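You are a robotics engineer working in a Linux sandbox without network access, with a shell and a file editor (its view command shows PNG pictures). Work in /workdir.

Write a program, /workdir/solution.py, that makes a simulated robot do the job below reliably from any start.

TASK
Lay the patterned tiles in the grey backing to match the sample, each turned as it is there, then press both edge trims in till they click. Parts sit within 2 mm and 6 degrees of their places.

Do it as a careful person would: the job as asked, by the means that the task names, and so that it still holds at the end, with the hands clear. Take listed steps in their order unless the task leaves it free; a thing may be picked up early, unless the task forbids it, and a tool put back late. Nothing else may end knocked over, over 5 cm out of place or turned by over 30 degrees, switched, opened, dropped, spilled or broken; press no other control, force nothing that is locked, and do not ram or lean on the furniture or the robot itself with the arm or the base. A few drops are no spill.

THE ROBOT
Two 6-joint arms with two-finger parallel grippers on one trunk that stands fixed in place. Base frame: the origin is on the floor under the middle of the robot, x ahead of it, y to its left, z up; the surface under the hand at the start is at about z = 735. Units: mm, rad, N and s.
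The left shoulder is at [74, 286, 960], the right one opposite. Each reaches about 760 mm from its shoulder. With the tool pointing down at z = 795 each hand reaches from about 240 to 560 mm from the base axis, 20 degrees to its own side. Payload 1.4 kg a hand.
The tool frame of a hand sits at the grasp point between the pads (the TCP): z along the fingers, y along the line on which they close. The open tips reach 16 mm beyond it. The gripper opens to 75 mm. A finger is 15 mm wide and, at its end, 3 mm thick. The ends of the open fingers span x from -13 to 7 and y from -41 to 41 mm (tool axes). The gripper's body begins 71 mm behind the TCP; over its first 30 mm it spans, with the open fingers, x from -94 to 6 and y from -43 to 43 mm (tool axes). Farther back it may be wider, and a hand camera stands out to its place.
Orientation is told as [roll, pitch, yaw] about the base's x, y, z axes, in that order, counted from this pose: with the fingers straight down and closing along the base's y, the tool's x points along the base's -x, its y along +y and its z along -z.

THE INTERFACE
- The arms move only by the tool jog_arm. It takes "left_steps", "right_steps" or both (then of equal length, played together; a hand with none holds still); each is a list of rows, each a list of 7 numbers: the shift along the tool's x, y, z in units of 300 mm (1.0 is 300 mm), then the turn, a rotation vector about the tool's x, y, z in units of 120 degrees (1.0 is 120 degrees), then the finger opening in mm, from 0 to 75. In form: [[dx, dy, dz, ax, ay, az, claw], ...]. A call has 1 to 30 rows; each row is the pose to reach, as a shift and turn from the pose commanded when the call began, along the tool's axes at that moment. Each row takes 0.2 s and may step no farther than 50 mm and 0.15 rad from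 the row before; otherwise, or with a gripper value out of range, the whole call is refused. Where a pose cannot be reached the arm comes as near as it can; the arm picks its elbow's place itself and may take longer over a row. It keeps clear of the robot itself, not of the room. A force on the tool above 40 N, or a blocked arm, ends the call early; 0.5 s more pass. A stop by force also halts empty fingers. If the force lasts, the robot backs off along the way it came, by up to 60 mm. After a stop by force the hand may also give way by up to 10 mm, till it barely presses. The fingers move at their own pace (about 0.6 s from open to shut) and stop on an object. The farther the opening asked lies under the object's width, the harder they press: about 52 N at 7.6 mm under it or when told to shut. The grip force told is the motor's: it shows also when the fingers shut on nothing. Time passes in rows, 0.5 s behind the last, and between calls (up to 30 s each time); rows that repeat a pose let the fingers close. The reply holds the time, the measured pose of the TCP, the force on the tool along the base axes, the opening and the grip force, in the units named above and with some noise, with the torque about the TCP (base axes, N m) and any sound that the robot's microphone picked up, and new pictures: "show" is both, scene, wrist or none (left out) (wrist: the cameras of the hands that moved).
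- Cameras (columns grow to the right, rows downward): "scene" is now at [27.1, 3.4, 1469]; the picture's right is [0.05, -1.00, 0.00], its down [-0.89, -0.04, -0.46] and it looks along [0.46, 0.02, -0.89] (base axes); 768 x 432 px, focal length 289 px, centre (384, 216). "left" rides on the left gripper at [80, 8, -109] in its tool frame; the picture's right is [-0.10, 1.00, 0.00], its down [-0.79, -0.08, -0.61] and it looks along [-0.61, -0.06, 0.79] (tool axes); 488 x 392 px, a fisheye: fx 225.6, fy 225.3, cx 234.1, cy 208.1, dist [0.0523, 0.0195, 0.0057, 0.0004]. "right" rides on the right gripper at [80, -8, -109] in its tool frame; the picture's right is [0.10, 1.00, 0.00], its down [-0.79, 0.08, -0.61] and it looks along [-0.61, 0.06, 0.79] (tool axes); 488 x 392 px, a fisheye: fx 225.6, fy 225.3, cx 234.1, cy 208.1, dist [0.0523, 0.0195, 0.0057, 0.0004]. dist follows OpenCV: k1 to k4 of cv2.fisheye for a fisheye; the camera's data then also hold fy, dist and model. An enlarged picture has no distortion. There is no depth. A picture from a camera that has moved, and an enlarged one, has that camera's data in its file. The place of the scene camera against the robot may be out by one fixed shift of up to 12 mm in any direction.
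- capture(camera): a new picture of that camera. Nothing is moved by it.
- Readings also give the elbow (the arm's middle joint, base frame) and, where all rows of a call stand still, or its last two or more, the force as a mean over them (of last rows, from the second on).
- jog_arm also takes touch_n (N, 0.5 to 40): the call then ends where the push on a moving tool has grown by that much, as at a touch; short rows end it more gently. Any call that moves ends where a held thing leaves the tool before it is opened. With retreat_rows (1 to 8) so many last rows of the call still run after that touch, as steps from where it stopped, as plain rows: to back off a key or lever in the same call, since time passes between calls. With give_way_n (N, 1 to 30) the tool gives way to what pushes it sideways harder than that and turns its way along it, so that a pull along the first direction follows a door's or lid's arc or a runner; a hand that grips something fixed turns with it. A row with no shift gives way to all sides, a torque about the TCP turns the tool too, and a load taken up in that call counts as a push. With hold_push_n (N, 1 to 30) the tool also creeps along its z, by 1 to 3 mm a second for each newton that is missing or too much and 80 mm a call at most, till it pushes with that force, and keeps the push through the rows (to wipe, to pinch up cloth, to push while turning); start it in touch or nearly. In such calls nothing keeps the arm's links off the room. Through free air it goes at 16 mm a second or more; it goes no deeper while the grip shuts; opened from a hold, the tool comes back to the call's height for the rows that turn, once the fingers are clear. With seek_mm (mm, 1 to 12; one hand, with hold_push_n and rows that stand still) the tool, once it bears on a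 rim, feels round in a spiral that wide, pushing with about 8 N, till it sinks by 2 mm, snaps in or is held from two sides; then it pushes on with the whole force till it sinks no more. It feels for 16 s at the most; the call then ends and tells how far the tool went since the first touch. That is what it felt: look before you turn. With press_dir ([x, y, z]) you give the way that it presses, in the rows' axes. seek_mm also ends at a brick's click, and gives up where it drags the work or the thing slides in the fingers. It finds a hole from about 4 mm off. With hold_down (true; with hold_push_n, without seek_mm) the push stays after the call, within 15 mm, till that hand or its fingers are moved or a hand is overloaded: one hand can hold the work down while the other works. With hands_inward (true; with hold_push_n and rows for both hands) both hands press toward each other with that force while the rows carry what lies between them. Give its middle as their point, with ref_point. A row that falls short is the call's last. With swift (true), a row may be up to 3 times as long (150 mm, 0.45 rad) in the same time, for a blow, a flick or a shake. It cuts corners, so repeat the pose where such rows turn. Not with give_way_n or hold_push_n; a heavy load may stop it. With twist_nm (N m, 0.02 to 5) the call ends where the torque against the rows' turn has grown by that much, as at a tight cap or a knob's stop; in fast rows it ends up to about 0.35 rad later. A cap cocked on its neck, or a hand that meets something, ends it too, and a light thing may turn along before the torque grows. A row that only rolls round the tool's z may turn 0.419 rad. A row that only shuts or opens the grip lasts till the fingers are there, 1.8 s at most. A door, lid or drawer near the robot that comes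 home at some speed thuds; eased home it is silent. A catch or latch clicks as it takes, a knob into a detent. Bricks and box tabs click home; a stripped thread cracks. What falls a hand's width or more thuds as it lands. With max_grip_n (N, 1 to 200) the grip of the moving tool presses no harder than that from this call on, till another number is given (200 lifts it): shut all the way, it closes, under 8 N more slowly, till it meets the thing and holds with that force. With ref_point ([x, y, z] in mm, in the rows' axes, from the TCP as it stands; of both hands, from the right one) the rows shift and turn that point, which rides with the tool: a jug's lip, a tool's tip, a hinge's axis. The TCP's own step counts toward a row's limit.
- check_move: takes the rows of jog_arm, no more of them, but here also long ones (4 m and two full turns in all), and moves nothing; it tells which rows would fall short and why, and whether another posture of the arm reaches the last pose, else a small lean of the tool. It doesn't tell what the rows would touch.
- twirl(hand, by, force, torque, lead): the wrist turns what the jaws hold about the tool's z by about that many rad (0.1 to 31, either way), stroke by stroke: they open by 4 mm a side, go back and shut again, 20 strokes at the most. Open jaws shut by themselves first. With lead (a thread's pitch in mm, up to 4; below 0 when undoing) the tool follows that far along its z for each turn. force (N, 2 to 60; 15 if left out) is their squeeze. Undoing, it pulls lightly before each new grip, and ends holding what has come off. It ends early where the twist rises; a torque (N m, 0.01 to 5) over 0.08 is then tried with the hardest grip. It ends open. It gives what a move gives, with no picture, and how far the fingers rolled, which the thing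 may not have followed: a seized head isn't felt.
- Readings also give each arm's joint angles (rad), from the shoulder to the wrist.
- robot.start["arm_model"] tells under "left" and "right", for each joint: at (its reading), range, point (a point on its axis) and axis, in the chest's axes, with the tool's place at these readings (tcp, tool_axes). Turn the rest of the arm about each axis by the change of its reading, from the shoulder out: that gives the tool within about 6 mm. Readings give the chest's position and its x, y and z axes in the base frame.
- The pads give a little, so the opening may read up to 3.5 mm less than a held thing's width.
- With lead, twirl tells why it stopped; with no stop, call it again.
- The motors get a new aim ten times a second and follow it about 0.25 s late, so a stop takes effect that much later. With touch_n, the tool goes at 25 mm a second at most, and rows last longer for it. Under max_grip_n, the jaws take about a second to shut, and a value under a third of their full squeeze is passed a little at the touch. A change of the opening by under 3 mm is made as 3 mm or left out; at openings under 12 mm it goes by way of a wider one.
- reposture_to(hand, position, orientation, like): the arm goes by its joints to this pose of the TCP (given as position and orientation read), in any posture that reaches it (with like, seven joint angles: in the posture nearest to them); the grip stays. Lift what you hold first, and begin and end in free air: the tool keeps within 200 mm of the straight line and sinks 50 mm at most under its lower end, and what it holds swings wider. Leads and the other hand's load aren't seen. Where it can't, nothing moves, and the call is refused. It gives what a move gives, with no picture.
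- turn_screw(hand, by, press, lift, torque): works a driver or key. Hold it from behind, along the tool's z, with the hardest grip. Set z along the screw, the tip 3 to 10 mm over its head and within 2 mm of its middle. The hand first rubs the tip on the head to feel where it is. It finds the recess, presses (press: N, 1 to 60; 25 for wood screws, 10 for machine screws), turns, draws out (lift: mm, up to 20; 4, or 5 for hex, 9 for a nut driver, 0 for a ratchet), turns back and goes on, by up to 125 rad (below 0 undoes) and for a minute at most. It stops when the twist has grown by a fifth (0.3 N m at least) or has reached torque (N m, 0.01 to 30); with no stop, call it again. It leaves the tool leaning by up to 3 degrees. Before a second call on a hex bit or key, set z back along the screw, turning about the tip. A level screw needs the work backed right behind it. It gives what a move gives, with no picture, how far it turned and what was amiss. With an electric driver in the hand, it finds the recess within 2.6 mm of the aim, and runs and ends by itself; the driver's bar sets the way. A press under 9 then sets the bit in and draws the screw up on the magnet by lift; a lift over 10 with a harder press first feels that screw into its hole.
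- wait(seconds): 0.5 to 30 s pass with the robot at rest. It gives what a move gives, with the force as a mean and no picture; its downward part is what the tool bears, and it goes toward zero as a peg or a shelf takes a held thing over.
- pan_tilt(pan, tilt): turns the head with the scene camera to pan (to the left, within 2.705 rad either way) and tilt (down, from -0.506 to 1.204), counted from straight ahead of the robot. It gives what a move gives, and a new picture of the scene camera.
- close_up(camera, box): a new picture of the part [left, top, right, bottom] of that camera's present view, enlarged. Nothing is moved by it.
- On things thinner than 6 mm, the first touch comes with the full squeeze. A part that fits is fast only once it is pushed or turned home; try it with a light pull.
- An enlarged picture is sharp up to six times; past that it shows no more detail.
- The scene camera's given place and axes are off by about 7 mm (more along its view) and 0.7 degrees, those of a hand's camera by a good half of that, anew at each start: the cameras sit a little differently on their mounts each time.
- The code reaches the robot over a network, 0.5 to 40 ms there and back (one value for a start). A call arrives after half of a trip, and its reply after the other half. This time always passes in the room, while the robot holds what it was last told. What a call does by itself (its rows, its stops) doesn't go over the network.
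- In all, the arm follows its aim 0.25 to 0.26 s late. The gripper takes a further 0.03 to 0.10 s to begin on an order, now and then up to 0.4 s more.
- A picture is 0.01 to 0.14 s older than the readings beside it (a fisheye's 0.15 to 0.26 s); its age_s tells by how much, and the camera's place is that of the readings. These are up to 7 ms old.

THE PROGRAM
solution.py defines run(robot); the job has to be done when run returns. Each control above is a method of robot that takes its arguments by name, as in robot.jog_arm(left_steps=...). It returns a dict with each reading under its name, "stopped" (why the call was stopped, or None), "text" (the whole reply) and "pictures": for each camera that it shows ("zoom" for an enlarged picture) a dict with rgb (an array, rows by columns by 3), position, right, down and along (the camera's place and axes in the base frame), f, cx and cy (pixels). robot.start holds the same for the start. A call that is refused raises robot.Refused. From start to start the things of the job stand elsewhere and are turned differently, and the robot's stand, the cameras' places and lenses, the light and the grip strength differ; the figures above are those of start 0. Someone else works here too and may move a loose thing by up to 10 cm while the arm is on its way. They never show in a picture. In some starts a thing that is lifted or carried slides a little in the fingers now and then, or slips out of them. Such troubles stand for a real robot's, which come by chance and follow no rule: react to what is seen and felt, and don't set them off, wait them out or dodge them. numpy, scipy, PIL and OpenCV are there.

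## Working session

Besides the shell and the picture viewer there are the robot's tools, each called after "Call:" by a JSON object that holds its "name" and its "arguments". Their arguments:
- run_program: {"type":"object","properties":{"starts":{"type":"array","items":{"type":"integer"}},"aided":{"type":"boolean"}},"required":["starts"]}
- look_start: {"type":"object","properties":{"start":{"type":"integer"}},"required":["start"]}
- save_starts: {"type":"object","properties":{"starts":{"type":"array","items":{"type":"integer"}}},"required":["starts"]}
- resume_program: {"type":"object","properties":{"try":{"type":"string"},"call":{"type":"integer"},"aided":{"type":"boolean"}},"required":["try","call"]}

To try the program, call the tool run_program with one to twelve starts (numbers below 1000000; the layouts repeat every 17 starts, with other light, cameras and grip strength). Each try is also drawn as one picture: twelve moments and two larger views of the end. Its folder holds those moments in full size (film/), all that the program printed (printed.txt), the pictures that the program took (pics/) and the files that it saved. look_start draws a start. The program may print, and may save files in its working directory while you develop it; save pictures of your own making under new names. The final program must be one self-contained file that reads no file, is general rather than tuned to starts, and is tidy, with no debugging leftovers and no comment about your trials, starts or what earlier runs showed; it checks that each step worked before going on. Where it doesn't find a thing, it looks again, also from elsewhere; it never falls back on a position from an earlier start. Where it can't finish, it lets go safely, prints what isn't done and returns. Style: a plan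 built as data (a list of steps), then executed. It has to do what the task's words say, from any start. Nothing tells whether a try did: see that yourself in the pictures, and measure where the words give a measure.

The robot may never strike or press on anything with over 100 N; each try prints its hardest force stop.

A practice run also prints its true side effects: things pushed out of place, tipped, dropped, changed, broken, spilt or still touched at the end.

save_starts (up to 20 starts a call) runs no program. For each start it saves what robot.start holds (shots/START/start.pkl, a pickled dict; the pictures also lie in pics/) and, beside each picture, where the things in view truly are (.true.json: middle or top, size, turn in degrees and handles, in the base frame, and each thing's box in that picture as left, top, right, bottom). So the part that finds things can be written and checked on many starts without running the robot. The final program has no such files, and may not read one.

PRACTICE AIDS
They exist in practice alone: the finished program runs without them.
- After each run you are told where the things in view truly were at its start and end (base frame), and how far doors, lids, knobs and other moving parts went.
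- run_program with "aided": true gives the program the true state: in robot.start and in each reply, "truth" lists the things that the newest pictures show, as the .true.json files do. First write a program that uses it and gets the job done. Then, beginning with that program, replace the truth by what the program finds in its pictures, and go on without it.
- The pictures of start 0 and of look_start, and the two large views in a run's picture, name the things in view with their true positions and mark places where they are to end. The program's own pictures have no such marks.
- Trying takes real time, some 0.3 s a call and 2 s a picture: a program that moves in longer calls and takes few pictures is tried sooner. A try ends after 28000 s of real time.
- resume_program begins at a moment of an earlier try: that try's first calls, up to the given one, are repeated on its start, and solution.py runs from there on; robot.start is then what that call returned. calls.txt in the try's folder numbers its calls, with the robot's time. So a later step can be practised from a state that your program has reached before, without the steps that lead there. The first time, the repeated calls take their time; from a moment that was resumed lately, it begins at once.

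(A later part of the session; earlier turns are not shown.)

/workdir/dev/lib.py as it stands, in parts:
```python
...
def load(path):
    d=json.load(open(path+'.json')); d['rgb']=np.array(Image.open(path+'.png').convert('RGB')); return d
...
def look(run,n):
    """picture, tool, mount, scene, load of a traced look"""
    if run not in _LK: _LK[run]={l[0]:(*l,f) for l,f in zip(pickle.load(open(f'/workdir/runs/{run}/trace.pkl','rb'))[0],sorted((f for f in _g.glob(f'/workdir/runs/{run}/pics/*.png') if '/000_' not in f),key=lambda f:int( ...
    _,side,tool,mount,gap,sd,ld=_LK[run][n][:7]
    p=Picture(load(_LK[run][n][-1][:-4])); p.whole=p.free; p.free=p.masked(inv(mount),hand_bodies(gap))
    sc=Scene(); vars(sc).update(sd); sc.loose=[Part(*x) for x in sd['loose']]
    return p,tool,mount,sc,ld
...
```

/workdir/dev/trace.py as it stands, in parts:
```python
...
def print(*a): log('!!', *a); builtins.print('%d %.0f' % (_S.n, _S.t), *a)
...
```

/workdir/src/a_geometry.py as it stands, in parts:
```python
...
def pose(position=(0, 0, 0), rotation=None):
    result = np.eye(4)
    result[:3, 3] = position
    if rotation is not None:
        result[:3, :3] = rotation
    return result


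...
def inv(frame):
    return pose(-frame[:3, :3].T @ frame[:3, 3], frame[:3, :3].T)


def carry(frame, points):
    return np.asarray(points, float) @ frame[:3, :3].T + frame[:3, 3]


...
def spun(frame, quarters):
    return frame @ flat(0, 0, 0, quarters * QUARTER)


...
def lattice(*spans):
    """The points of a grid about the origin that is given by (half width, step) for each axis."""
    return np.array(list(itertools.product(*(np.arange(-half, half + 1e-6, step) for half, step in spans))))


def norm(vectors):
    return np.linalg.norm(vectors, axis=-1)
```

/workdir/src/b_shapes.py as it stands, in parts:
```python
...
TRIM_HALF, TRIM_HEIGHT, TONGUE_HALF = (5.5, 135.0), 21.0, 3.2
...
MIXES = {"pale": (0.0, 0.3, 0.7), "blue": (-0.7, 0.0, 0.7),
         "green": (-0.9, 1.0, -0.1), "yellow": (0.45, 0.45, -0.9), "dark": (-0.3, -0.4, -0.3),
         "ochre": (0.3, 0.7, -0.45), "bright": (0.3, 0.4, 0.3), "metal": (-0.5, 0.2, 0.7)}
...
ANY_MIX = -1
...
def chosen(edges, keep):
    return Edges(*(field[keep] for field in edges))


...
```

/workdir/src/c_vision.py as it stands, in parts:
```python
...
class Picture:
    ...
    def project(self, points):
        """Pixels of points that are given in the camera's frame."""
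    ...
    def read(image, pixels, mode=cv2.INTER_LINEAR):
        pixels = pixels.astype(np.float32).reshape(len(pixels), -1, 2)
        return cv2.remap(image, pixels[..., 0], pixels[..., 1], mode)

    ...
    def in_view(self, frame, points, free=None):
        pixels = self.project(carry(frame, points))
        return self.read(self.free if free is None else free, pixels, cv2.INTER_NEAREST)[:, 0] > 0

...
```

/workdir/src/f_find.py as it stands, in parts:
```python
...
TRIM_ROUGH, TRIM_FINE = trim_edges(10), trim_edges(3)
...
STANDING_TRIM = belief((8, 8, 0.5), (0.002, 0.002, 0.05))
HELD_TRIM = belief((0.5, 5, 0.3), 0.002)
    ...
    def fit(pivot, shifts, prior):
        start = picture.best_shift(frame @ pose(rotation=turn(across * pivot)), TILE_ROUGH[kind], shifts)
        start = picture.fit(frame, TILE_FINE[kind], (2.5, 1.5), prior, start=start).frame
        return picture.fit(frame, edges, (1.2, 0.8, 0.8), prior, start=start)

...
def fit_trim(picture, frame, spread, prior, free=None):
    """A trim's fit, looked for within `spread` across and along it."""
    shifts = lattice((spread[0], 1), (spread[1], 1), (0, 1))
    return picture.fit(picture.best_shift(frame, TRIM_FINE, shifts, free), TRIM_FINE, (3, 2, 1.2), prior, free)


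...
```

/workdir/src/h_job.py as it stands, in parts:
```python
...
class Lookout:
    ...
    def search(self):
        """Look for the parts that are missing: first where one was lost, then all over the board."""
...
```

```bash
cd /workdir && for s in 17 19 20 21; do echo "== $s"; sed -n '/STEP stand the near/,$p' runs/014_start$s/log.txt | cut -c1-170 | grep -v "kit 0.9\|kit 1.0" | head -70; done
```

```text
== 17
 382   461 STEP stand the near trim in its slot
 382   461  take trim [-145.  -25.    3.] left flip 0 pitch 0 roll 0
 387   470   close trimfit 0.95 n139 [-146.1  -27.2  -11.8   -0.5    0.5   15.9]
 389   473   held gap 10.1 F [-0.2  0.5 -1.7]
 390   473   held trim 0.85 [ 0.2 -0.3  0.   0.   0.   0.1]
 395   479       tongue [ -0.8 131.5   4.5] held 10.8 far [-1. 23.] F [ 0.3 -0.3  0.5] L [-0.2  1.2 -2. ]
 397   480       tongue [ -1.8 132.6   0.6] held 6.7 far [-1.9 18.7] F [0.1 0.4 0.3] L [-0.8  0.8 -1.7]
 399   481       tongue [ -2.5 133.7  -3.1] held 3.2 far [-1.7 15.6] F [-0.2 -0.4  0. ] L [-1.9  0.5 -2.8]
 401   484       tongue [ -2.4 134.6  -5.8] held -2.6 far [-3.5  3.6] F [-0.1  0.5 -0.4] L [-2.1  2.  -1.7]
 402   487       TRUTH aluminium edge trim [351.  25. 771.] -90.0 1
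 403   487       tongue [ -2.5 134.4  -7.2] held -6.5 far [-1.9 -5.1] F [-1.2  0.2  0.6] L [-2.2  2.9 -3.3]
 405   489    jog left F [ 0.6 -1.2  7.9] gap 10.1 []
 406   491    jog left F [ 0.  -1.2 12.2] gap 10.1 []
 407   492    jog left F [-1.9  0.4 15.6] gap 10.1 []
 408   493    jog left F [-2.8  1.1 18.7] gap 10.1 []
 409   494    jog left F [-4.4  0.8 23.5] gap 10.1 ['heard: snap']
 410   496   pushed; clicks 1
 411   497   let go
 412   499 STEP press the near trim home
 423   513    jog left F [0.9 0.9 7.7] gap 0.0 []
 424   515    jog left F [-0.6  3.2 12.3] gap 0.0 []
 425   516    jog left F [-1.8  2.2 17.9] gap 0.0 []
 426   517    jog left F [-2.   3.7 21.9] gap 0.0 []
 427   519    jog left F [-1.9  5.1 24. ] gap 0.0 []
 428   520    jog left F [-2.7  6.2 30.4] gap 0.0 []
 429   523   pushed; clicks 1
 430   524 STEP stand the far trim in its slot
 430   524  take trim [177. -55.   3.] right flip 0 pitch 20 roll 12
 443   548   close trimfit 0.75 n154 [179.1 -57.1  -8.2  -0.7   0.2 177.5]
 445   551    jog right F [-1.2  0.2 -1.4] gap 0.0 ['stopped in row 7 (right hand): the held thing left the tool; the commanded pose is now the measured one']
 445   551       TRUTH aluminium edge trim [593. -33. 758.] -92.0 13
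 445   551 !! stand the far trim in its slot: the right arm stopped: stopped in row 7 (right hand): the held thing left the tool; the commanded pose is now the measured o
 445   551  recover
 451   561   scan right [  52. -164.  138.] missing {} loose 1
 451   561  take trim [180. -58.   3.] right flip 0 pitch 20 roll 14
 461   576   close trimfit 0.70 n142 [181.6 -57.3 -10.6  -0.8  -0.  177.5]
 464   580   held gap 9.8 F [-5.2 -1.4 -0.9]
 465   580   held trim 0.87 [-0.8  2.2  0.  -0.   0.   0.1]
 472   588       tongue [ -1.1 131.5   4.6] held 10.9 far [-1.1 22.8] F [ 1.2  0.8 -0.6] L [-0.   1.1  3. ]
 474   590       tongue [ -1.7 132.    2.2] held 8.4 far [-1.8 20.3] F [-2.2 -1.6  0.4] L [ 0.3 -0.9  0.9]
 476   591       tongue [ -1.6 131.4  -2. ] held 4.9 far [-2.6 18.1] F [-3.3 -1.2  0.3] L [-1.5 -0.3 -1.6]
 478   592       tongue [ -1.3 131.6  -3.6] held 3.4 far [-1.9 16.8] F [-0.4 -0.5  0.8] L [-3.2 -2.8 -5.3]
 480   593       tongue [ -1.3 131.6  -3.6] held 2.8 far [-1.4 15.1] F [-0.9 -0.7 -0.5] L [-4.1 -2.7 -5.3]
 482   594       tongue [ -1.2 131.5  -3.9] held 2.6 far [-1.5 14.8] F [1.  0.6 0.6] L [-6.9 -4.1 -6. ]
 484   595       tongue [ -1.2 131.5  -3.9] held 2.5 far [-1.6 14.6] F [1.6 1.6 0.5] L [-7.9 -4.4 -3.6]
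 486   599       tongue [ -1.2 132.5  -5.5] held -0.5 far [-3.1  9.2] F [0.4 0.2 0.3] L [-9.4 -7.  -7.8]
 488   603       tongue [ -1.9 133.2  -2.1] held -0.3 far [-3.1  3.1] F [-2.7 -1.1  4.6] L [-10.6  -8.6 -13.9]
 488   603 !! stand the far trim in its slot: the trim did not go into its slot
 488   603  recover
 502   619   levelled [-0.8  2.2 -4.   0.1 -0.3  0.1]
 510   628       tongue [ -1.3 130.7   3.3] held 9.9 far [-2.4 22.5] F [ 1.9  0.7 -1.2] L [1.3 1.7 4.5]
 512   629       tongue [ -1.5 131.2   1. ] held 7.6 far [-2.3 20.1] F [0.5 0.1 0.6] L [ 1.  -1.  -1.1]
 514   630       tongue [ -1.4 131.6  -1.6] held 5.2 far [-1. 18.] F [0.1 0.2 0.6] L [-1.6 -1.6 -3.2]
 516   632       tongue [ -1.  131.4  -4.4] held 2.4 far [-1.6 15.4] F [0.5 1.6 0.2] L [-2.7 -2.2 -4. ]
 518   633       tongue [ -1.  131.4  -4.4] held 2.4 far [-1.7 15.2] F [-0.9  0.   0.1] L [-3.8 -2.5 -3. ]
 520   634       tongue [ -1.  131.4  -4.4] held 2.4 far [-1.6 15.3] F [1.8 1.  0.3] L [-5.3 -3.6 -2.1]
 522   635       tongue [ -1.  131.5  -4.4] held 2.5 far [-1.6 15.6] F [-0.5 -1.1 -0.6] L [-7.  -3.7 -1.2]
 524   638       tongue [ -1.6 135.   -4.5] held -0.8 far [-4.7  6.2] F [-0.8 -0.5 -0.8] L [-8.3 -5.3 -4.2]
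 525   643       TRUTH aluminium edge trim [479.  25. 770.] -90.0 0
 526   643       tongue [ -2.4 136.1  -5.6] held -5.5 far [-2.9 -5.4] F [-1.8 -1.   0.5] L [-8.4 -4.6 -5.8]
 528   645    jog right F [ 1.  -0.3  8.1] gap 9.8 []
 529   646    jog right F [-0.1 -0.8 10.8] gap 9.8 []
 530   648    jog right F [-3.1 -2.  13.2] gap 9.8 []
 531   649    jog right F [-2.9 -2.9 16.2] gap 9.8 []
 532   650    jog right F [-6.7 -5.7 19.6] gap 9.8 ['heard: snap']
 533   653   pushed; clicks 1
 534   654   let go
 535   656 STEP press the far trim home
 545   678    jog left F [-1.9  0.7 10. ] gap 0.0 []
 546   679    jog left F [-0.1 -0.4 14. ] gap 0.0 []
== 19
 391   495 STEP stand the near trim in its slot
 391   495  take trim [-163. -149.    3.] left flip 2 pitch 0 roll 0
 393   501 !! stand the near trim in its slot: the trim is not where it was
 393   501  recover
 399   511   scan left [-161. -151.  136.] missing {} loose 2
 399   511  take trim [-162. -150.    3.] right flip 0 pitch 0 roll 0
 405   526 !! stand the near trim in its slot: the trim is not where it was
 405   526  recover
 411   537     kit 0.88 n364 [-1.2 -1.6  0.7 -0.4 -0.  -0.4] 
 411   537   scan right [-161. -150.  137.] missing {} loose 2
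 411   537  take trim [-162. -147.    3.] right flip 0 pitch 10 roll 0
 418   548   close trimfit 0.67 n115 [-161.9 -150.1  -13.5   -0.4    0.5  178.6]
 421   553   held gap 10.0 F [-0.5  0.1 -0.9]
 422   553   held trim 0.69 [ 0.1 -1.8  0.   0.  -0.  -0.1]
 427   560       tongue [ -1.6 131.3   4.3] held 10.7 far [-2.  23.2] F [0.6 0.1 0.1] L [-1.2 -0.2 -2.7]
 429   561       tongue [ -1.9 131.9  -1.3] held 5.3 far [-1.1 17.9] F [ 0.3 -0.4 -0.8] L [-0.4 -1.  -0.8]
 431   562       tongue [ -2.8 133.1  -5.5] held 0.8 far [-1.5 13. ] F [ 0.1 -0.6  0.5] L [-2.2 -1.1 -2. ]
 433   565       tongue [ -3.3 135.8  -6.8] held -3.6 far [-4.9  2.6] F [-2.1 -1.  -1. ] L [-1.9 -1.7 -1.5]
 434   568       TRUTH aluminium edge trim [351. 125. 771.] -90.0 1
 435   568       tongue [ -3.3 135.2  -6.3] held -6.5 far [-3.4 -6.8] F [-2.3 -3.7 -0.2] L [-1.9 -2.7 -2.7]
 437   571    jog right F [-0.9  0.8  8.3] gap 10.0 []
 438   572    jog right F [-0.1  0.5 11.6] gap 10.0 []
 439   574    jog right F [-1.8 -1.3 15.2] gap 10.0 []
 440   575    jog right F [-1.4 -1.7 18.8] gap 10.0 ['heard: snap']
 441   577   pushed; clicks 1
 442   579   let go
 443   581 STEP press the near trim home
 457   604    jog left F [-0.3  0.6 11. ] gap 0.0 []
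 458   606    jog left F [-0.9  1.1 14.6] gap 0.0 []
 459   607    jog left F [-0.7  2.6 17.9] gap 0.0 []
 460   608    jog left F [-1.6  3.5 21.8] gap 0.0 []
 461   609    jog left F [-2.2  3.1 27.6] gap 0.0 []
 462   611   pushed; clicks 0
 463   613 STEP stand the far trim in its slot
 463   613  take trim [132. -49.   3.] left flip 2 pitch 10 roll 4
 471   624     kit 0.89 n330 [ 2.2  1.7 -0.   0.6 -0.9 -0.3] 
 478   632   close trimfit 0.88 n162 [132.3 -47.7 -13.7   0.8  -0.6  -3.9]
 481   636    jog left F [ 0.9  0.  -0.9] gap 0.0 ['stopped in row 8 (left hand): the held thing left the tool; the commanded pose is now the measured one']
 481   636       TRUTH aluminium edge trim [543.  75. 762.] -94.0 2
 481   636 !! stand the far trim in its slot: the left arm stopped: stopped in row 8 (left hand): the held thing left the tool; the commanded pose is now the measured one
 481   636  recover
 487   646   scan left [ 60.  22. 140.] missing {} loose 1
 487   646  take trim [129. -58.   3.] left flip 2 pitch 20 roll 0
 499   664   close trimfit 0.62 n127 [122.4 -74.4 -11.2   0.5  -0.5  -5.1]
 501   667   held gap 10.0 F [-0.7  0.6 -1.1]
 502   667   held trim 0.61 [-0.8  8.   0.  -0.   0.  -0.1]
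 507   674       tongue [ -1.6 132.5   3.2] held 10.1 far [-2.8 22.1] F [-0.5 -0.4  0.1] L [-0.3  1.2 -2.2]
 509   676       tongue [ -1.8 132.6   2.2] held 9.2 far [-1.2 21.2] F [-1.2 -0.7  2. ] L [-1.1  0.8 -4.6]
 511   677       tongue [ -1.3 132.1  -0.4] held 6.0 far [-1.9 17.2] F [ 0.7 -0.9  1.3] L [-1.8  0.5 -5.6]
 513   678       tongue [ -0.7 131.9  -1.7] held 4.7 far [-0.7 15.9] F [ 0.5 -0.6  1.6] L [-4.2  1.7 -7.4]
 515   679       tongue [ -0.2 131.6  -4.2] held 2.8 far [-0.6 14.9] F [-0.1 -1.5  1.6] L [-6.5  2.5 -7.3]
 517   680       tongue [ -0.1 131.5  -4.9] held 2.1 far [-1.1 14.3] F [-0.4 -0.7  2.4] L [-8.5  3.5 -7. ]
 519   682       tongue [ -1.3 131.9  -5. ] held 2.0 far [-1.7 14. ] F [ 0.3 -0.9  1.5] L [-10.2   4.   -6.5]
 521   685       tongue [ -7.3 138.   -6.9] held -3.1 far [-8.3  3.5] F [-0.3 -0.2  1.4] L [-6.1  2.4 -4.2]
 523   689       tongue [ -8.7 138.2  -4.8] held -3.3 far [-7.6 -0.7] F [-2.4  1.5  3.5] L [-2.6  1.4 -8.7]
 524   690    jog left F [-1.7  2.3  7.4] gap 10.0 []
 525   690       tongue [ -8.9 138.4  -4.1] held -3.3 far [-7.3 -2. ] F [-1.7  2.3  7.4] L [  1.3  -1.2 -13.5]
 526   692    jog left F [-1.6  2.6 10.6] gap 10.0 []
 527   692       tongue [ -8.8 138.8  -1.7] held -3.3 far [-7.2 -5.9] F [-1.6  2.6 10.6] L [  5.1  -3.6 -18.2]
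 527   692 !! stand the far trim in its slot: the trim did not go into its slot
 527   692  recover
 541   708   levelled [-0.8  8.   3.5 -0.3  0.3 -0.1]
 546   714       tongue [ -2.  131.1   4.2] held 11.2 far [-2.7 23.3] F [-0.7  0.3 -0.3] L [-0.8  0.4 -2.8]
 548   715       tongue [ -1.5 131.7   1.2] held 7.7 far [-2.5 19. ] F [-0.3 -1.  -0.7] L [-1.1  1.4 -3.1]
 550   716       tongue [ -1.  131.5  -0.7] held 6.1 far [-1.2 18. ] F [ 0.7 -0.2  1.6] L [-3.5  1.9 -4.8]
 552   718       tongue [ -0.6 131.2  -2.4] held 4.8 far [-1.4 17.4] F [-0.7 -1.   1.6] L [-4.9  2.7 -6.5]
 554   719       tongue [ -0.5 131.3  -3. ] held 3.9 far [-0.9 15.7] F [-3.3 -0.4  2.1] L [-7.3  3.7 -7.9]
 556   720       tongue [ -0.4 131.1  -3.8] held 3.7 far [-0.9 16.7] F [ 0.1 -0.9  1.2] L [-10.6   5.2  -9.6]
 558   724       tongue [ -3.1 137.7  -5.8] held -2.0 far [-3.8  4.7] F [ 0.1 -0.5  1.4] L [-8.7  4.6 -7.2]
 560   727       tongue [ -4.4 138.   -4.6] held -3.1 far [-2.8 -0.6] F [1.9 0.1 3. ] L [ -7.9   4.1 -11.8]
== 20
 425   505 STEP stand the near trim in its slot
 425   505  take trim [128.   0.   3.] left flip 0 pitch 10 roll 8
 433   517   close trimfit 0.56 n102 [129.4   1.4 -10.   -0.4  -0.2  -0. ]
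 435   520   held gap 9.9 F [ 0.5  0.5 -1. ]
 436   520   held trim 0.90 [-0.2 -0.4  0.   0.   0.   0. ]
 442   528       tongue [  0.  130.8   4.1] held 10.7 far [-0.8 23.3] F [-0.2  0.7 -0.5] L [-2.   0.  -2.1]
 445   531       tongue [ -1.6 131.1   3.4] held 10.0 far [-2.7 22.4] F [ 1.1 -0.3 -1.2] L [ 0.8 -1.   2.5]
 447   532       tongue [ -1.8 131.9   0.3] held 6.9 far [-1.6 19.3] F [-1.  -0.4  0.4] L [-0.6  1.6 -1.8]
 449   533       tongue [ -2.5 132.4  -3.4] held 3.2 far [-2.6 15.6] F [-0.3 -0.7 -0.3] L [-1.5  0.9 -1.9]
 451   536       tongue [ -2.8 134.7  -5.8] held -1.8 far [-3.5  5.8] F [-1.7 -0.4 -0.3] L [-1.8  2.2 -2.1]
 452   539       TRUTH aluminium edge trim [401. 125. 770.] -90.0 0
 453   539       tongue [ -2.8 134.7  -6.8] held -6.3 far [-2.9 -5.4] F [-1.4 -0.2  1.6] L [-1.9  2.3 -3.6]
 454   540    jog left F [ 2.8 -1.8  6.5] gap 9.9 []
 455   541    jog left F [0.1 0.  9.4] gap 9.9 []
 456   542    jog left F [-2.4  0.  12.3] gap 9.9 []
 457   543    jog left F [-3.1  0.4 15.8] gap 9.9 []
 458   544    jog left F [-5.8  0.9 20.8] gap 9.9 ['heard: snap']
 459   546   pushed; clicks 1
 460   548   let go
 461   550 STEP press the near trim home
 472   564    jog left F [-1.5  1.6 12. ] gap 0.0 []
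 473   565    jog left F [-0.3  0.6 17. ] gap 0.0 []
 474   566    jog left F [-3.1  2.9 19.6] gap 0.0 []
 475   568    jog left F [-3.4  2.6 25. ] gap 0.0 []
 476   569    jog left F [-3.3  3.2 29.9] gap 0.0 []
 477   571   pushed; clicks 1
 478   573 STEP stand the far trim in its slot
 478   573  take trim [190. -25.   3.] left flip 0 pitch 10 roll 22
 482   581    jog left F [ 7.6 -1.7 -1.3] gap 27.3 []
 487   586   close trimfit 0.74 n132 [192.5 -26.6  -8.3  -0.1  -0.3   1.1]
 488   587       TRUTH aluminium edge trim [663.  99. 758.] -89.0 21
 489   589   held gap 9.9 F [ 0.5 -0.3 -0.8]
 490   589   held trim 0.73 [ 0.5 -0.2  0.   0.   0.  -0. ]
 493   594     kit 0.89 n263 [ 1.5  0.5 -0.6 -0.3  0.   0.1] 
 496   596     kit 0.86 n249 [-0.7 -1.1 -0.3  0.1  0.2 -0.2] 
 496   596       tongue [ -0.6 132.3   5. ] held 11.8 far [-0.2 24.5] F [ 0.1 -0.2  1.4] L [-1.8 -0.6 -3.2]
 498   598     kit 0.86 n242 [-0.   0.2 -0.1  0.  -0.   0.1] 
 498   598       tongue [ -0.6 132.1   1.5] held 7.9 far [-1.2 19.9] F [-1.   1.   1.2] L [-3.3 -1.2 -3.6]
 500   599     kit 0.88 n244 [-0.1 -0.2  0.2 -0.  -0.   0.1] 
 500   599       tongue [ -0.9 132.   -1.4] held 5.2 far [-1.5 17.8] F [ 0.9 -0.4  1.2] L [-4.4 -1.3 -1.1]
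 502   600     kit 0.88 n241 [-0.2 -0.2 -0.2  0.1  0.  -0.1] 
 502   600       tongue [ -0.9 132.   -1.5] held 5.3 far [-1.7 18. ] F [-0.3 -0.1  3.1] L [-6.   0.2 -3.9]
 504   601     kit 0.88 n240 [-0.2 -0.1 -0.4  0.  -0.1 -0. ] 
 504   601       tongue [ -0.9 132.   -1.7] held 5.1 far [-1.6 17.8] F [0.3 0.9 2.7] L [-9.6  1.2 -9.8]
 506   602     kit 0.87 n239 [-0.  -0.  -0.2 -0.   0.   0.1] 
 506   602       tongue [ -0.9 132.   -1.6] held 5.1 far [-1.6 17.8] F [-0.6  0.8  3.7] L [-11.7   1.6 -12.6]
 508   606     kit 0.89 n255 [ 0.1  2.6 -0.7  0.1  0.2  0. ] 
 508   606       tongue [ -1.1 132.5   1.1] held 5.5 far [ 0.1 13.8] F [-1.8 -0.7  5.1] L [-12.5   4.5 -17.6]
 509   610    jog left F [-1.4 -0.4  9.7] gap 9.6 []
 510   610       tongue [ -0.6 133.    3.9] held 5.0 far [0.9 7.1] F [-1.4 -0.4  9.7] L [-15.5   6.7 -29.7]
 510   610 !! stand the far trim in its slot: the trim did not go into its slot
 510   610  recover
 522   624   levelled [ 0.4 -0.1 -5.8  0.2  0.5 -0. ]
 527   630     kit 0.86 n252 [-0.5  0.2  0.1  0.   0.1 -0.2] 
 527   630       tongue [ -1.9 132.5   4.3] held 10.9 far [-1.3 23.3] F [-0.1 -0.8  0.4] L [-1.5 -1.5 -2.5]
 529   631       tongue [ -2.3 132.    0.5] held 7.2 far [-1.8 19.6] F [-4.6  1.  -0.4] L [-0.1 -2.2 -0.8]
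 531   632     kit 0.89 n233 [ 0.2 -0.4  0.6  0.2 -0.2 -0. ] 
 531   632       tongue [ -1.8 131.1  -3.2] held 3.6 far [-3.4 16.2] F [ 0.8 -1.  -0.2] L [-1.3 -0.5 -3. ]
 533   635       tongue [ -1.9 133.4  -5.2] held -1.8 far [-4.   4.8] F [-1.9 -0.4 -0.9] L [-1.6  2.2 -2.4]
 535   636       tongue [ -2.1 135.7  -5.4] held -1.8 far [-3.2  4.9] F [ 0.5 -1.4 -0.3] L [-1.8  2.9  1.7]
 536   640       TRUTH aluminium edge trim [529. 125. 771.] -90.0 1
 537   640       tongue [ -2.1 135.5  -6.4] held -6.0 far [-2.7 -5.2] F [-2.3  0.1  0.1] L [-3.5  2.  -5.4]
 539   643    jog left F [-0.4 -0.3  7.3] gap 9.9 []
 540   644    jog left F [1.3 0.  9.8] gap 9.9 []
 541   645    jog left F [-1.4  0.  15.2] gap 9.9 []
 542   647    jog left F [-3.2  1.3 17.6] gap 9.9 []
 543   648    jog left F [-5.6  0.7 20.9] gap 9.9 []
 544   649    jog left F [-6.6  1.8 23.9] gap 9.9 ['heard: snap']
 545   652   pushed; clicks 1
 546   653   let go
== 21
```

```bash
cd /workdir && cat > dev/tr.py <<'E'
exec(open('/workdir/dev/lib.py').read())
import re
TRIM_END = chosen(TRIM_FINE, TRIM_FINE.points[:, 1] > TRIM_HALF[1] - 1)
TRIM_PLAIN = TRIM_FINE._replace(mix=np.full_like(TRIM_FINE.mix, ANY_MIX))
def cases():
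  for s in range(17,29):
    run=f'014_start{s}'; looks=pickle.load(open(f'runs/{run}/trace.pkl','rb'))[0]; ns=[l[0] for l in looks]
    L=open(f'runs/{run}/log.txt').read().split('\n')
    for i,l in enumerate(L):
        if 'take trim' in l:
            n=int(l.split()[0]); flip=int(re.search(r'flip (\d)',l).group(1)); xy=np.array(re.search(r'\[(.*?)\]',l).group(1).split(),float)
            end=next(int(x.split()[0]) for x in L[i+1:] if '!!' in x or 'close' in x)
            for m in ns:
                if n<m<=end: yield run,m,flip,xy
            h=next((x for x in L[i+1:] if '!!' in x or 'held trim' in x),'')
            if 'held trim' in h: yield run,int(h.split()[0]),None,None
def metal(p,frame,pts):
    shade=p.read(p.rgb,p.project(carry(frame,pts)))[:,0]; return (shade@MIXES['blue'])/(shade.mean(axis=1)+1)
if __name__=='__main__':
  ims=[]
  for run,n,flip,xy in cases():
    p,tool,mount,sc,ld=look(run,n)
    if flip is None: g=inv(mount)@ld[1]; fit=fit_trim(p,g,(1,10),HELD_TRIM)
    else:
        part=min(sc.loose,key=lambda q:norm(q.frame[:2,3]-xy[:2])); g=inv(tool@mount)@spun(part.frame,flip); fit=fit_trim(p,g,(14,40),STANDING_TRIM)
    pl=p.fit(fit.frame,TRIM_PLAIN,(1.2,),HELD_TRIM)
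    o=[]
    for d in (0,-20,-8,8,20):
        f=fit.frame@pose(Y*d); P=lattice((3,1.5),(1,1),(0,1))
        o.append('%2d/%5.2f%s'%(p.fit(f,TRIM_END,(2,),HELD_TRIM).count, metal(p,f,P+Y*131).mean()-metal(p,f,P+Y*139).mean(),' ' if p.in_view(f,P+Y*139).all() else '*'))
    print(run[-2:],n,'H' if flip is None else ' ','%.2f %.2f'%(fit.support,pl.support),(inv(g)@fit.frame)[:2,3].round(),' '.join(o))
E
python3 dev/tr.py
```

```text
17 384   1.00 1.00 [-1. -2.] 12/ 0.01   0/-0.00   0/-0.00   0/ 0.00   0/-0.00 
17 386   0.94 0.94 [-1. -2.] 12/ 0.01   0/ 0.00   0/ 0.00   0/ 0.00   0/ 0.00*
17 390 H 0.85 0.86 [ 0. -0.] 12/ 0.01   0/-0.00   0/-0.00   0/-0.00   0/ 0.00*
17 435   0.95 0.84 [-2. -0.] 12/ 0.24   0/ 0.00   0/-0.00   5/ 0.07   0/-0.00 
17 439   0.85 0.68 [-2.  0.] 12/ 0.21   0/ 0.00   0/ 0.00   3/ 0.12   3/-0.00 
17 453   0.85 0.72 [-1. -1.] 12/ 0.31   0/-0.00   0/ 0.00   0/-0.05*  0/ 0.00*
17 455   0.74 0.57 [-1. -1.] 12/ 0.30   0/ 0.00   0/-0.00   0/-0.01*  0/ 0.00*
17 465 H 0.87 0.81 [-1.  2.] 12/ 0.27   0/-0.00   0/-0.01   0/-0.09*  0/ 0.00*
18 381   0.92 0.80 [-0. -1.] 12/ 0.36   0/-0.01   0/ 0.00   0/-0.06   0/-0.36*
18 387   0.97 0.87 [-1. -1.] 12/ 0.37*  0/-0.02   0/-0.01   0/-0.43*  0/ 0.00*
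18 395   0.80 0.87 [ 1. -4.] 12/ 0.31   0/-0.01   0/-0.01   0/-0.05   0/-0.19*
18 401   0.68 0.87 [ 1. -2.] 12/ 0.32   0/-0.01   0/-0.01   0/-0.05   0/-0.02 
18 409   0.94 0.88 [-0. -1.] 12/ 0.36   0/-0.00   0/-0.02   0/-0.05   0/-0.01 
18 415   0.91 0.87 [-1. -1.] 12/ 0.34   0/ 0.00   0/-0.01   0/-0.02   0/-0.12*
18 423   0.90 0.90 [ 1. -2.] 12/ 0.32   0/-0.01   0/-0.02   0/-0.05   0/-0.02 
19 393   0.56 0.56 [ 0. -3.] 12/ 0.36   0/-0.00   0/-0.01   0/ 0.00   0/-0.01 
19 402   0.66 0.61 [ 1. -1.] 12/ 0.35   0/ 0.00   0/-0.00   0/ 0.01   0/ 0.00*
19 405   0.54 0.58 [ 2. -2.] 12/ 0.34   0/ 0.00   0/-0.00   0/ 0.01   0/-0.43*
19 413   0.61 0.57 [0. 1.] 12/ 0.35   0/ 0.00   0/-0.00   0/-0.42*  0/ 0.00*
19 415   0.72 0.71 [1. 2.] 12/ 0.35   0/-0.00   0/-0.00   0/-0.42*  0/ 0.00*
19 422 H 0.69 0.68 [ 0. -2.] 12/ 0.26   0/ 0.00   0/-0.00   0/-0.31*  0/ 0.00*
19 465   0.76 0.65 [3. 3.] 12/ 0.27   0/-0.00   0/-0.00   0/-0.32*  0/ 0.00*
19 471   0.71 0.63 [2. 1.] 12/ 0.27   0/-0.00   0/-0.00   0/-0.20*  0/ 0.00*
19 489   0.64 0.57 [ -1. -16.]  0/-0.00   0/ 0.00   0/-0.00   0/-0.00   0/-0.03*
19 493   0.39 0.58 [ -2. -18.]  0/-0.00   0/-0.00   0/-0.00   0/-0.02*  0/ 0.00*
19 502 H 0.61 0.78 [-1.  8.]  0/-0.02*  0/-0.00   0/ 0.00   0/-0.02*  0/ 0.00*
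20 427   0.72 0.80 [5. 2.] 12/ 0.27   0/ 0.00   0/ 0.00   0/-0.30*  0/ 0.00*
20 429   0.56 0.56 [3. 2.] 12/ 0.27   0/-0.00   0/-0.00   0/-0.29*  0/ 0.00*
20 436 H 0.90 0.88 [-0. -0.] 12/ 0.25   0/ 0.00   0/-0.00   0/-0.27*  0/ 0.00*
20 480   0.76 0.68 [7. 1.] 12/ 0.33   0/-0.00   0/-0.00   0/-0.29*  0/ 0.00*
20 483   0.65 0.75 [ 6. -0.] 12/ 0.32   0/-0.00   0/ 0.00   0/-0.24*  0/ 0.00*
20 490 H 0.73 0.80 [ 0. -0.] 12/ 0.34   0/-0.00   0/ 0.00   0/-0.36*  0/ 0.00*
24 604   0.88 0.88 [-0. -1.] 12/ 0.33   0/-0.00   0/-0.01   0/-0.37*  0/ 0.00*
24 608   0.85 0.85 [-0.  0.] 12/ 0.33   0/-0.00   0/-0.00   0/-0.01*  0/ 0.00*
24 617 H 0.73 0.76 [ 1. -0.] 11/ 0.28   0/-0.00   0/-0.00   0/ 0.00   0/-0.19*
24 659   0.76 0.76 [-3.  2.] 12/ 0.35*  0/-0.00   0/ 0.00   0/-0.46*  0/ 0.00*
24 663   0.69 0.75 [-2.  1.] 12/ 0.35   0/-0.00   0/-0.00   0/-0.01   0/-0.09*
24 668 H 0.82 0.74 [0. 0.] 11/ 0.31   0/ 0.00   0/-0.00   0/ 0.00   0/-0.16*
25 482   0.71 0.69 [4. 3.] 12/ 0.28   0/-0.01   0/-0.01   0/-0.06*  0/ 0.00*
25 484   0.64 0.60 [3. 2.] 12/ 0.28   0/-0.00   0/-0.00   0/-0.02   0/-0.05*
25 492 H 0.69 0.76 [-1. -1.] 12/ 0.27   0/-0.00   0/-0.00   0/-0.01   0/-0.14*
25 536   0.72 0.61 [1. 2.] 12/ 0.31*  0/ 0.00   0/-0.00   0/-0.33*  0/ 0.00*
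25 538   0.68 0.54 [1. 2.] 12/ 0.31   0/ 0.00   0/ 0.00   0/ 0.01   0/-0.16*
25 546 H 0.88 0.84 [ 0. -1.] 12/ 0.25   0/ 0.00   0/-0.00   0/ 0.05   0/-0.30*
26 342   0.86 0.88 [  3. -19.] 12/ 0.27   0/-0.01   0/-0.00   0/-0.02   0/-0.01 
26 344   0.87 0.92 [  2. -22.] 12/ 0.28   0/-0.00   0/-0.00   0/-0.03   0/-0.24*
26 353 H 0.86 0.93 [-0.  1.] 12/ 0.25   0/-0.00   0/-0.00   0/-0.01*  0/-0.03*
26 397   0.92 0.94 [  1. -19.] 12/ 0.31   0/-0.00   0/-0.00   0/-0.01   0/-0.01 
26 399   0.87 0.91 [  0. -22.] 12/ 0.32   0/-0.00   0/-0.00   0/-0.00   0/-0.24*
26 406 H 0.94 0.93 [-0.  0.] 12/ 0.31   0/-0.00   0/-0.00   0/ 0.01   0/-0.15*
27 368   0.55 0.55 [5. 4.] 12/ 0.32   0/-0.00   0/-0.01   0/-0.02   0/-0.33*
27 371   0.59 0.59 [5. 3.] 12/ 0.32   0/-0.00   0/-0.00   0/-0.02   0/-0.33*
27 379 H 0.55 0.54 [-0. -2.] 12/ 0.32   0/-0.01   0/-0.01   0/-0.01   0/-0.33*
27 421   0.75 0.75 [3. 2.] 12/ 0.27   0/-0.00   0/-0.01   0/-0.02   0/-0.21*
27 423   0.59 0.59 [3. 2.] 12/ 0.26   0/-0.00   0/-0.00   0/-0.02   0/-0.28*
27 427 H 0.89 0.92 [-1. -1.] 12/ 0.24   0/-0.00   0/-0.00   0/ 0.00   0/-0.23*
28 354   0.93 0.94 [  4. -16.] 12/ 0.26   0/ 0.00   0/ 0.00   0/-0.03   0/-0.01 
28 357   0.73 0.80 [  2. -18.] 12/ 0.26   0/ 0.00   0/ 0.00   0/-0.02   0/-0.10*
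28 364 H 0.99 1.00 [-0.  0.] 12/ 0.23   0/-0.00   0/-0.00   0/-0.00   0/-0.21*
28 409   0.97 0.99 [4. 2.] 12/ 0.27   0/ 0.00   0/ 0.00   0/ 0.01   0/-0.00 
28 413   0.89 0.89 [3. 1.] 12/ 0.26   0/ 0.00   0/ 0.00   0/ 0.04   0/-0.01 
28 420 H 0.97 0.97 [-0. -1.] 12/ 0.24   0/ 0.00   0/ 0.00   0/ 0.05   0/ 0.00 
```

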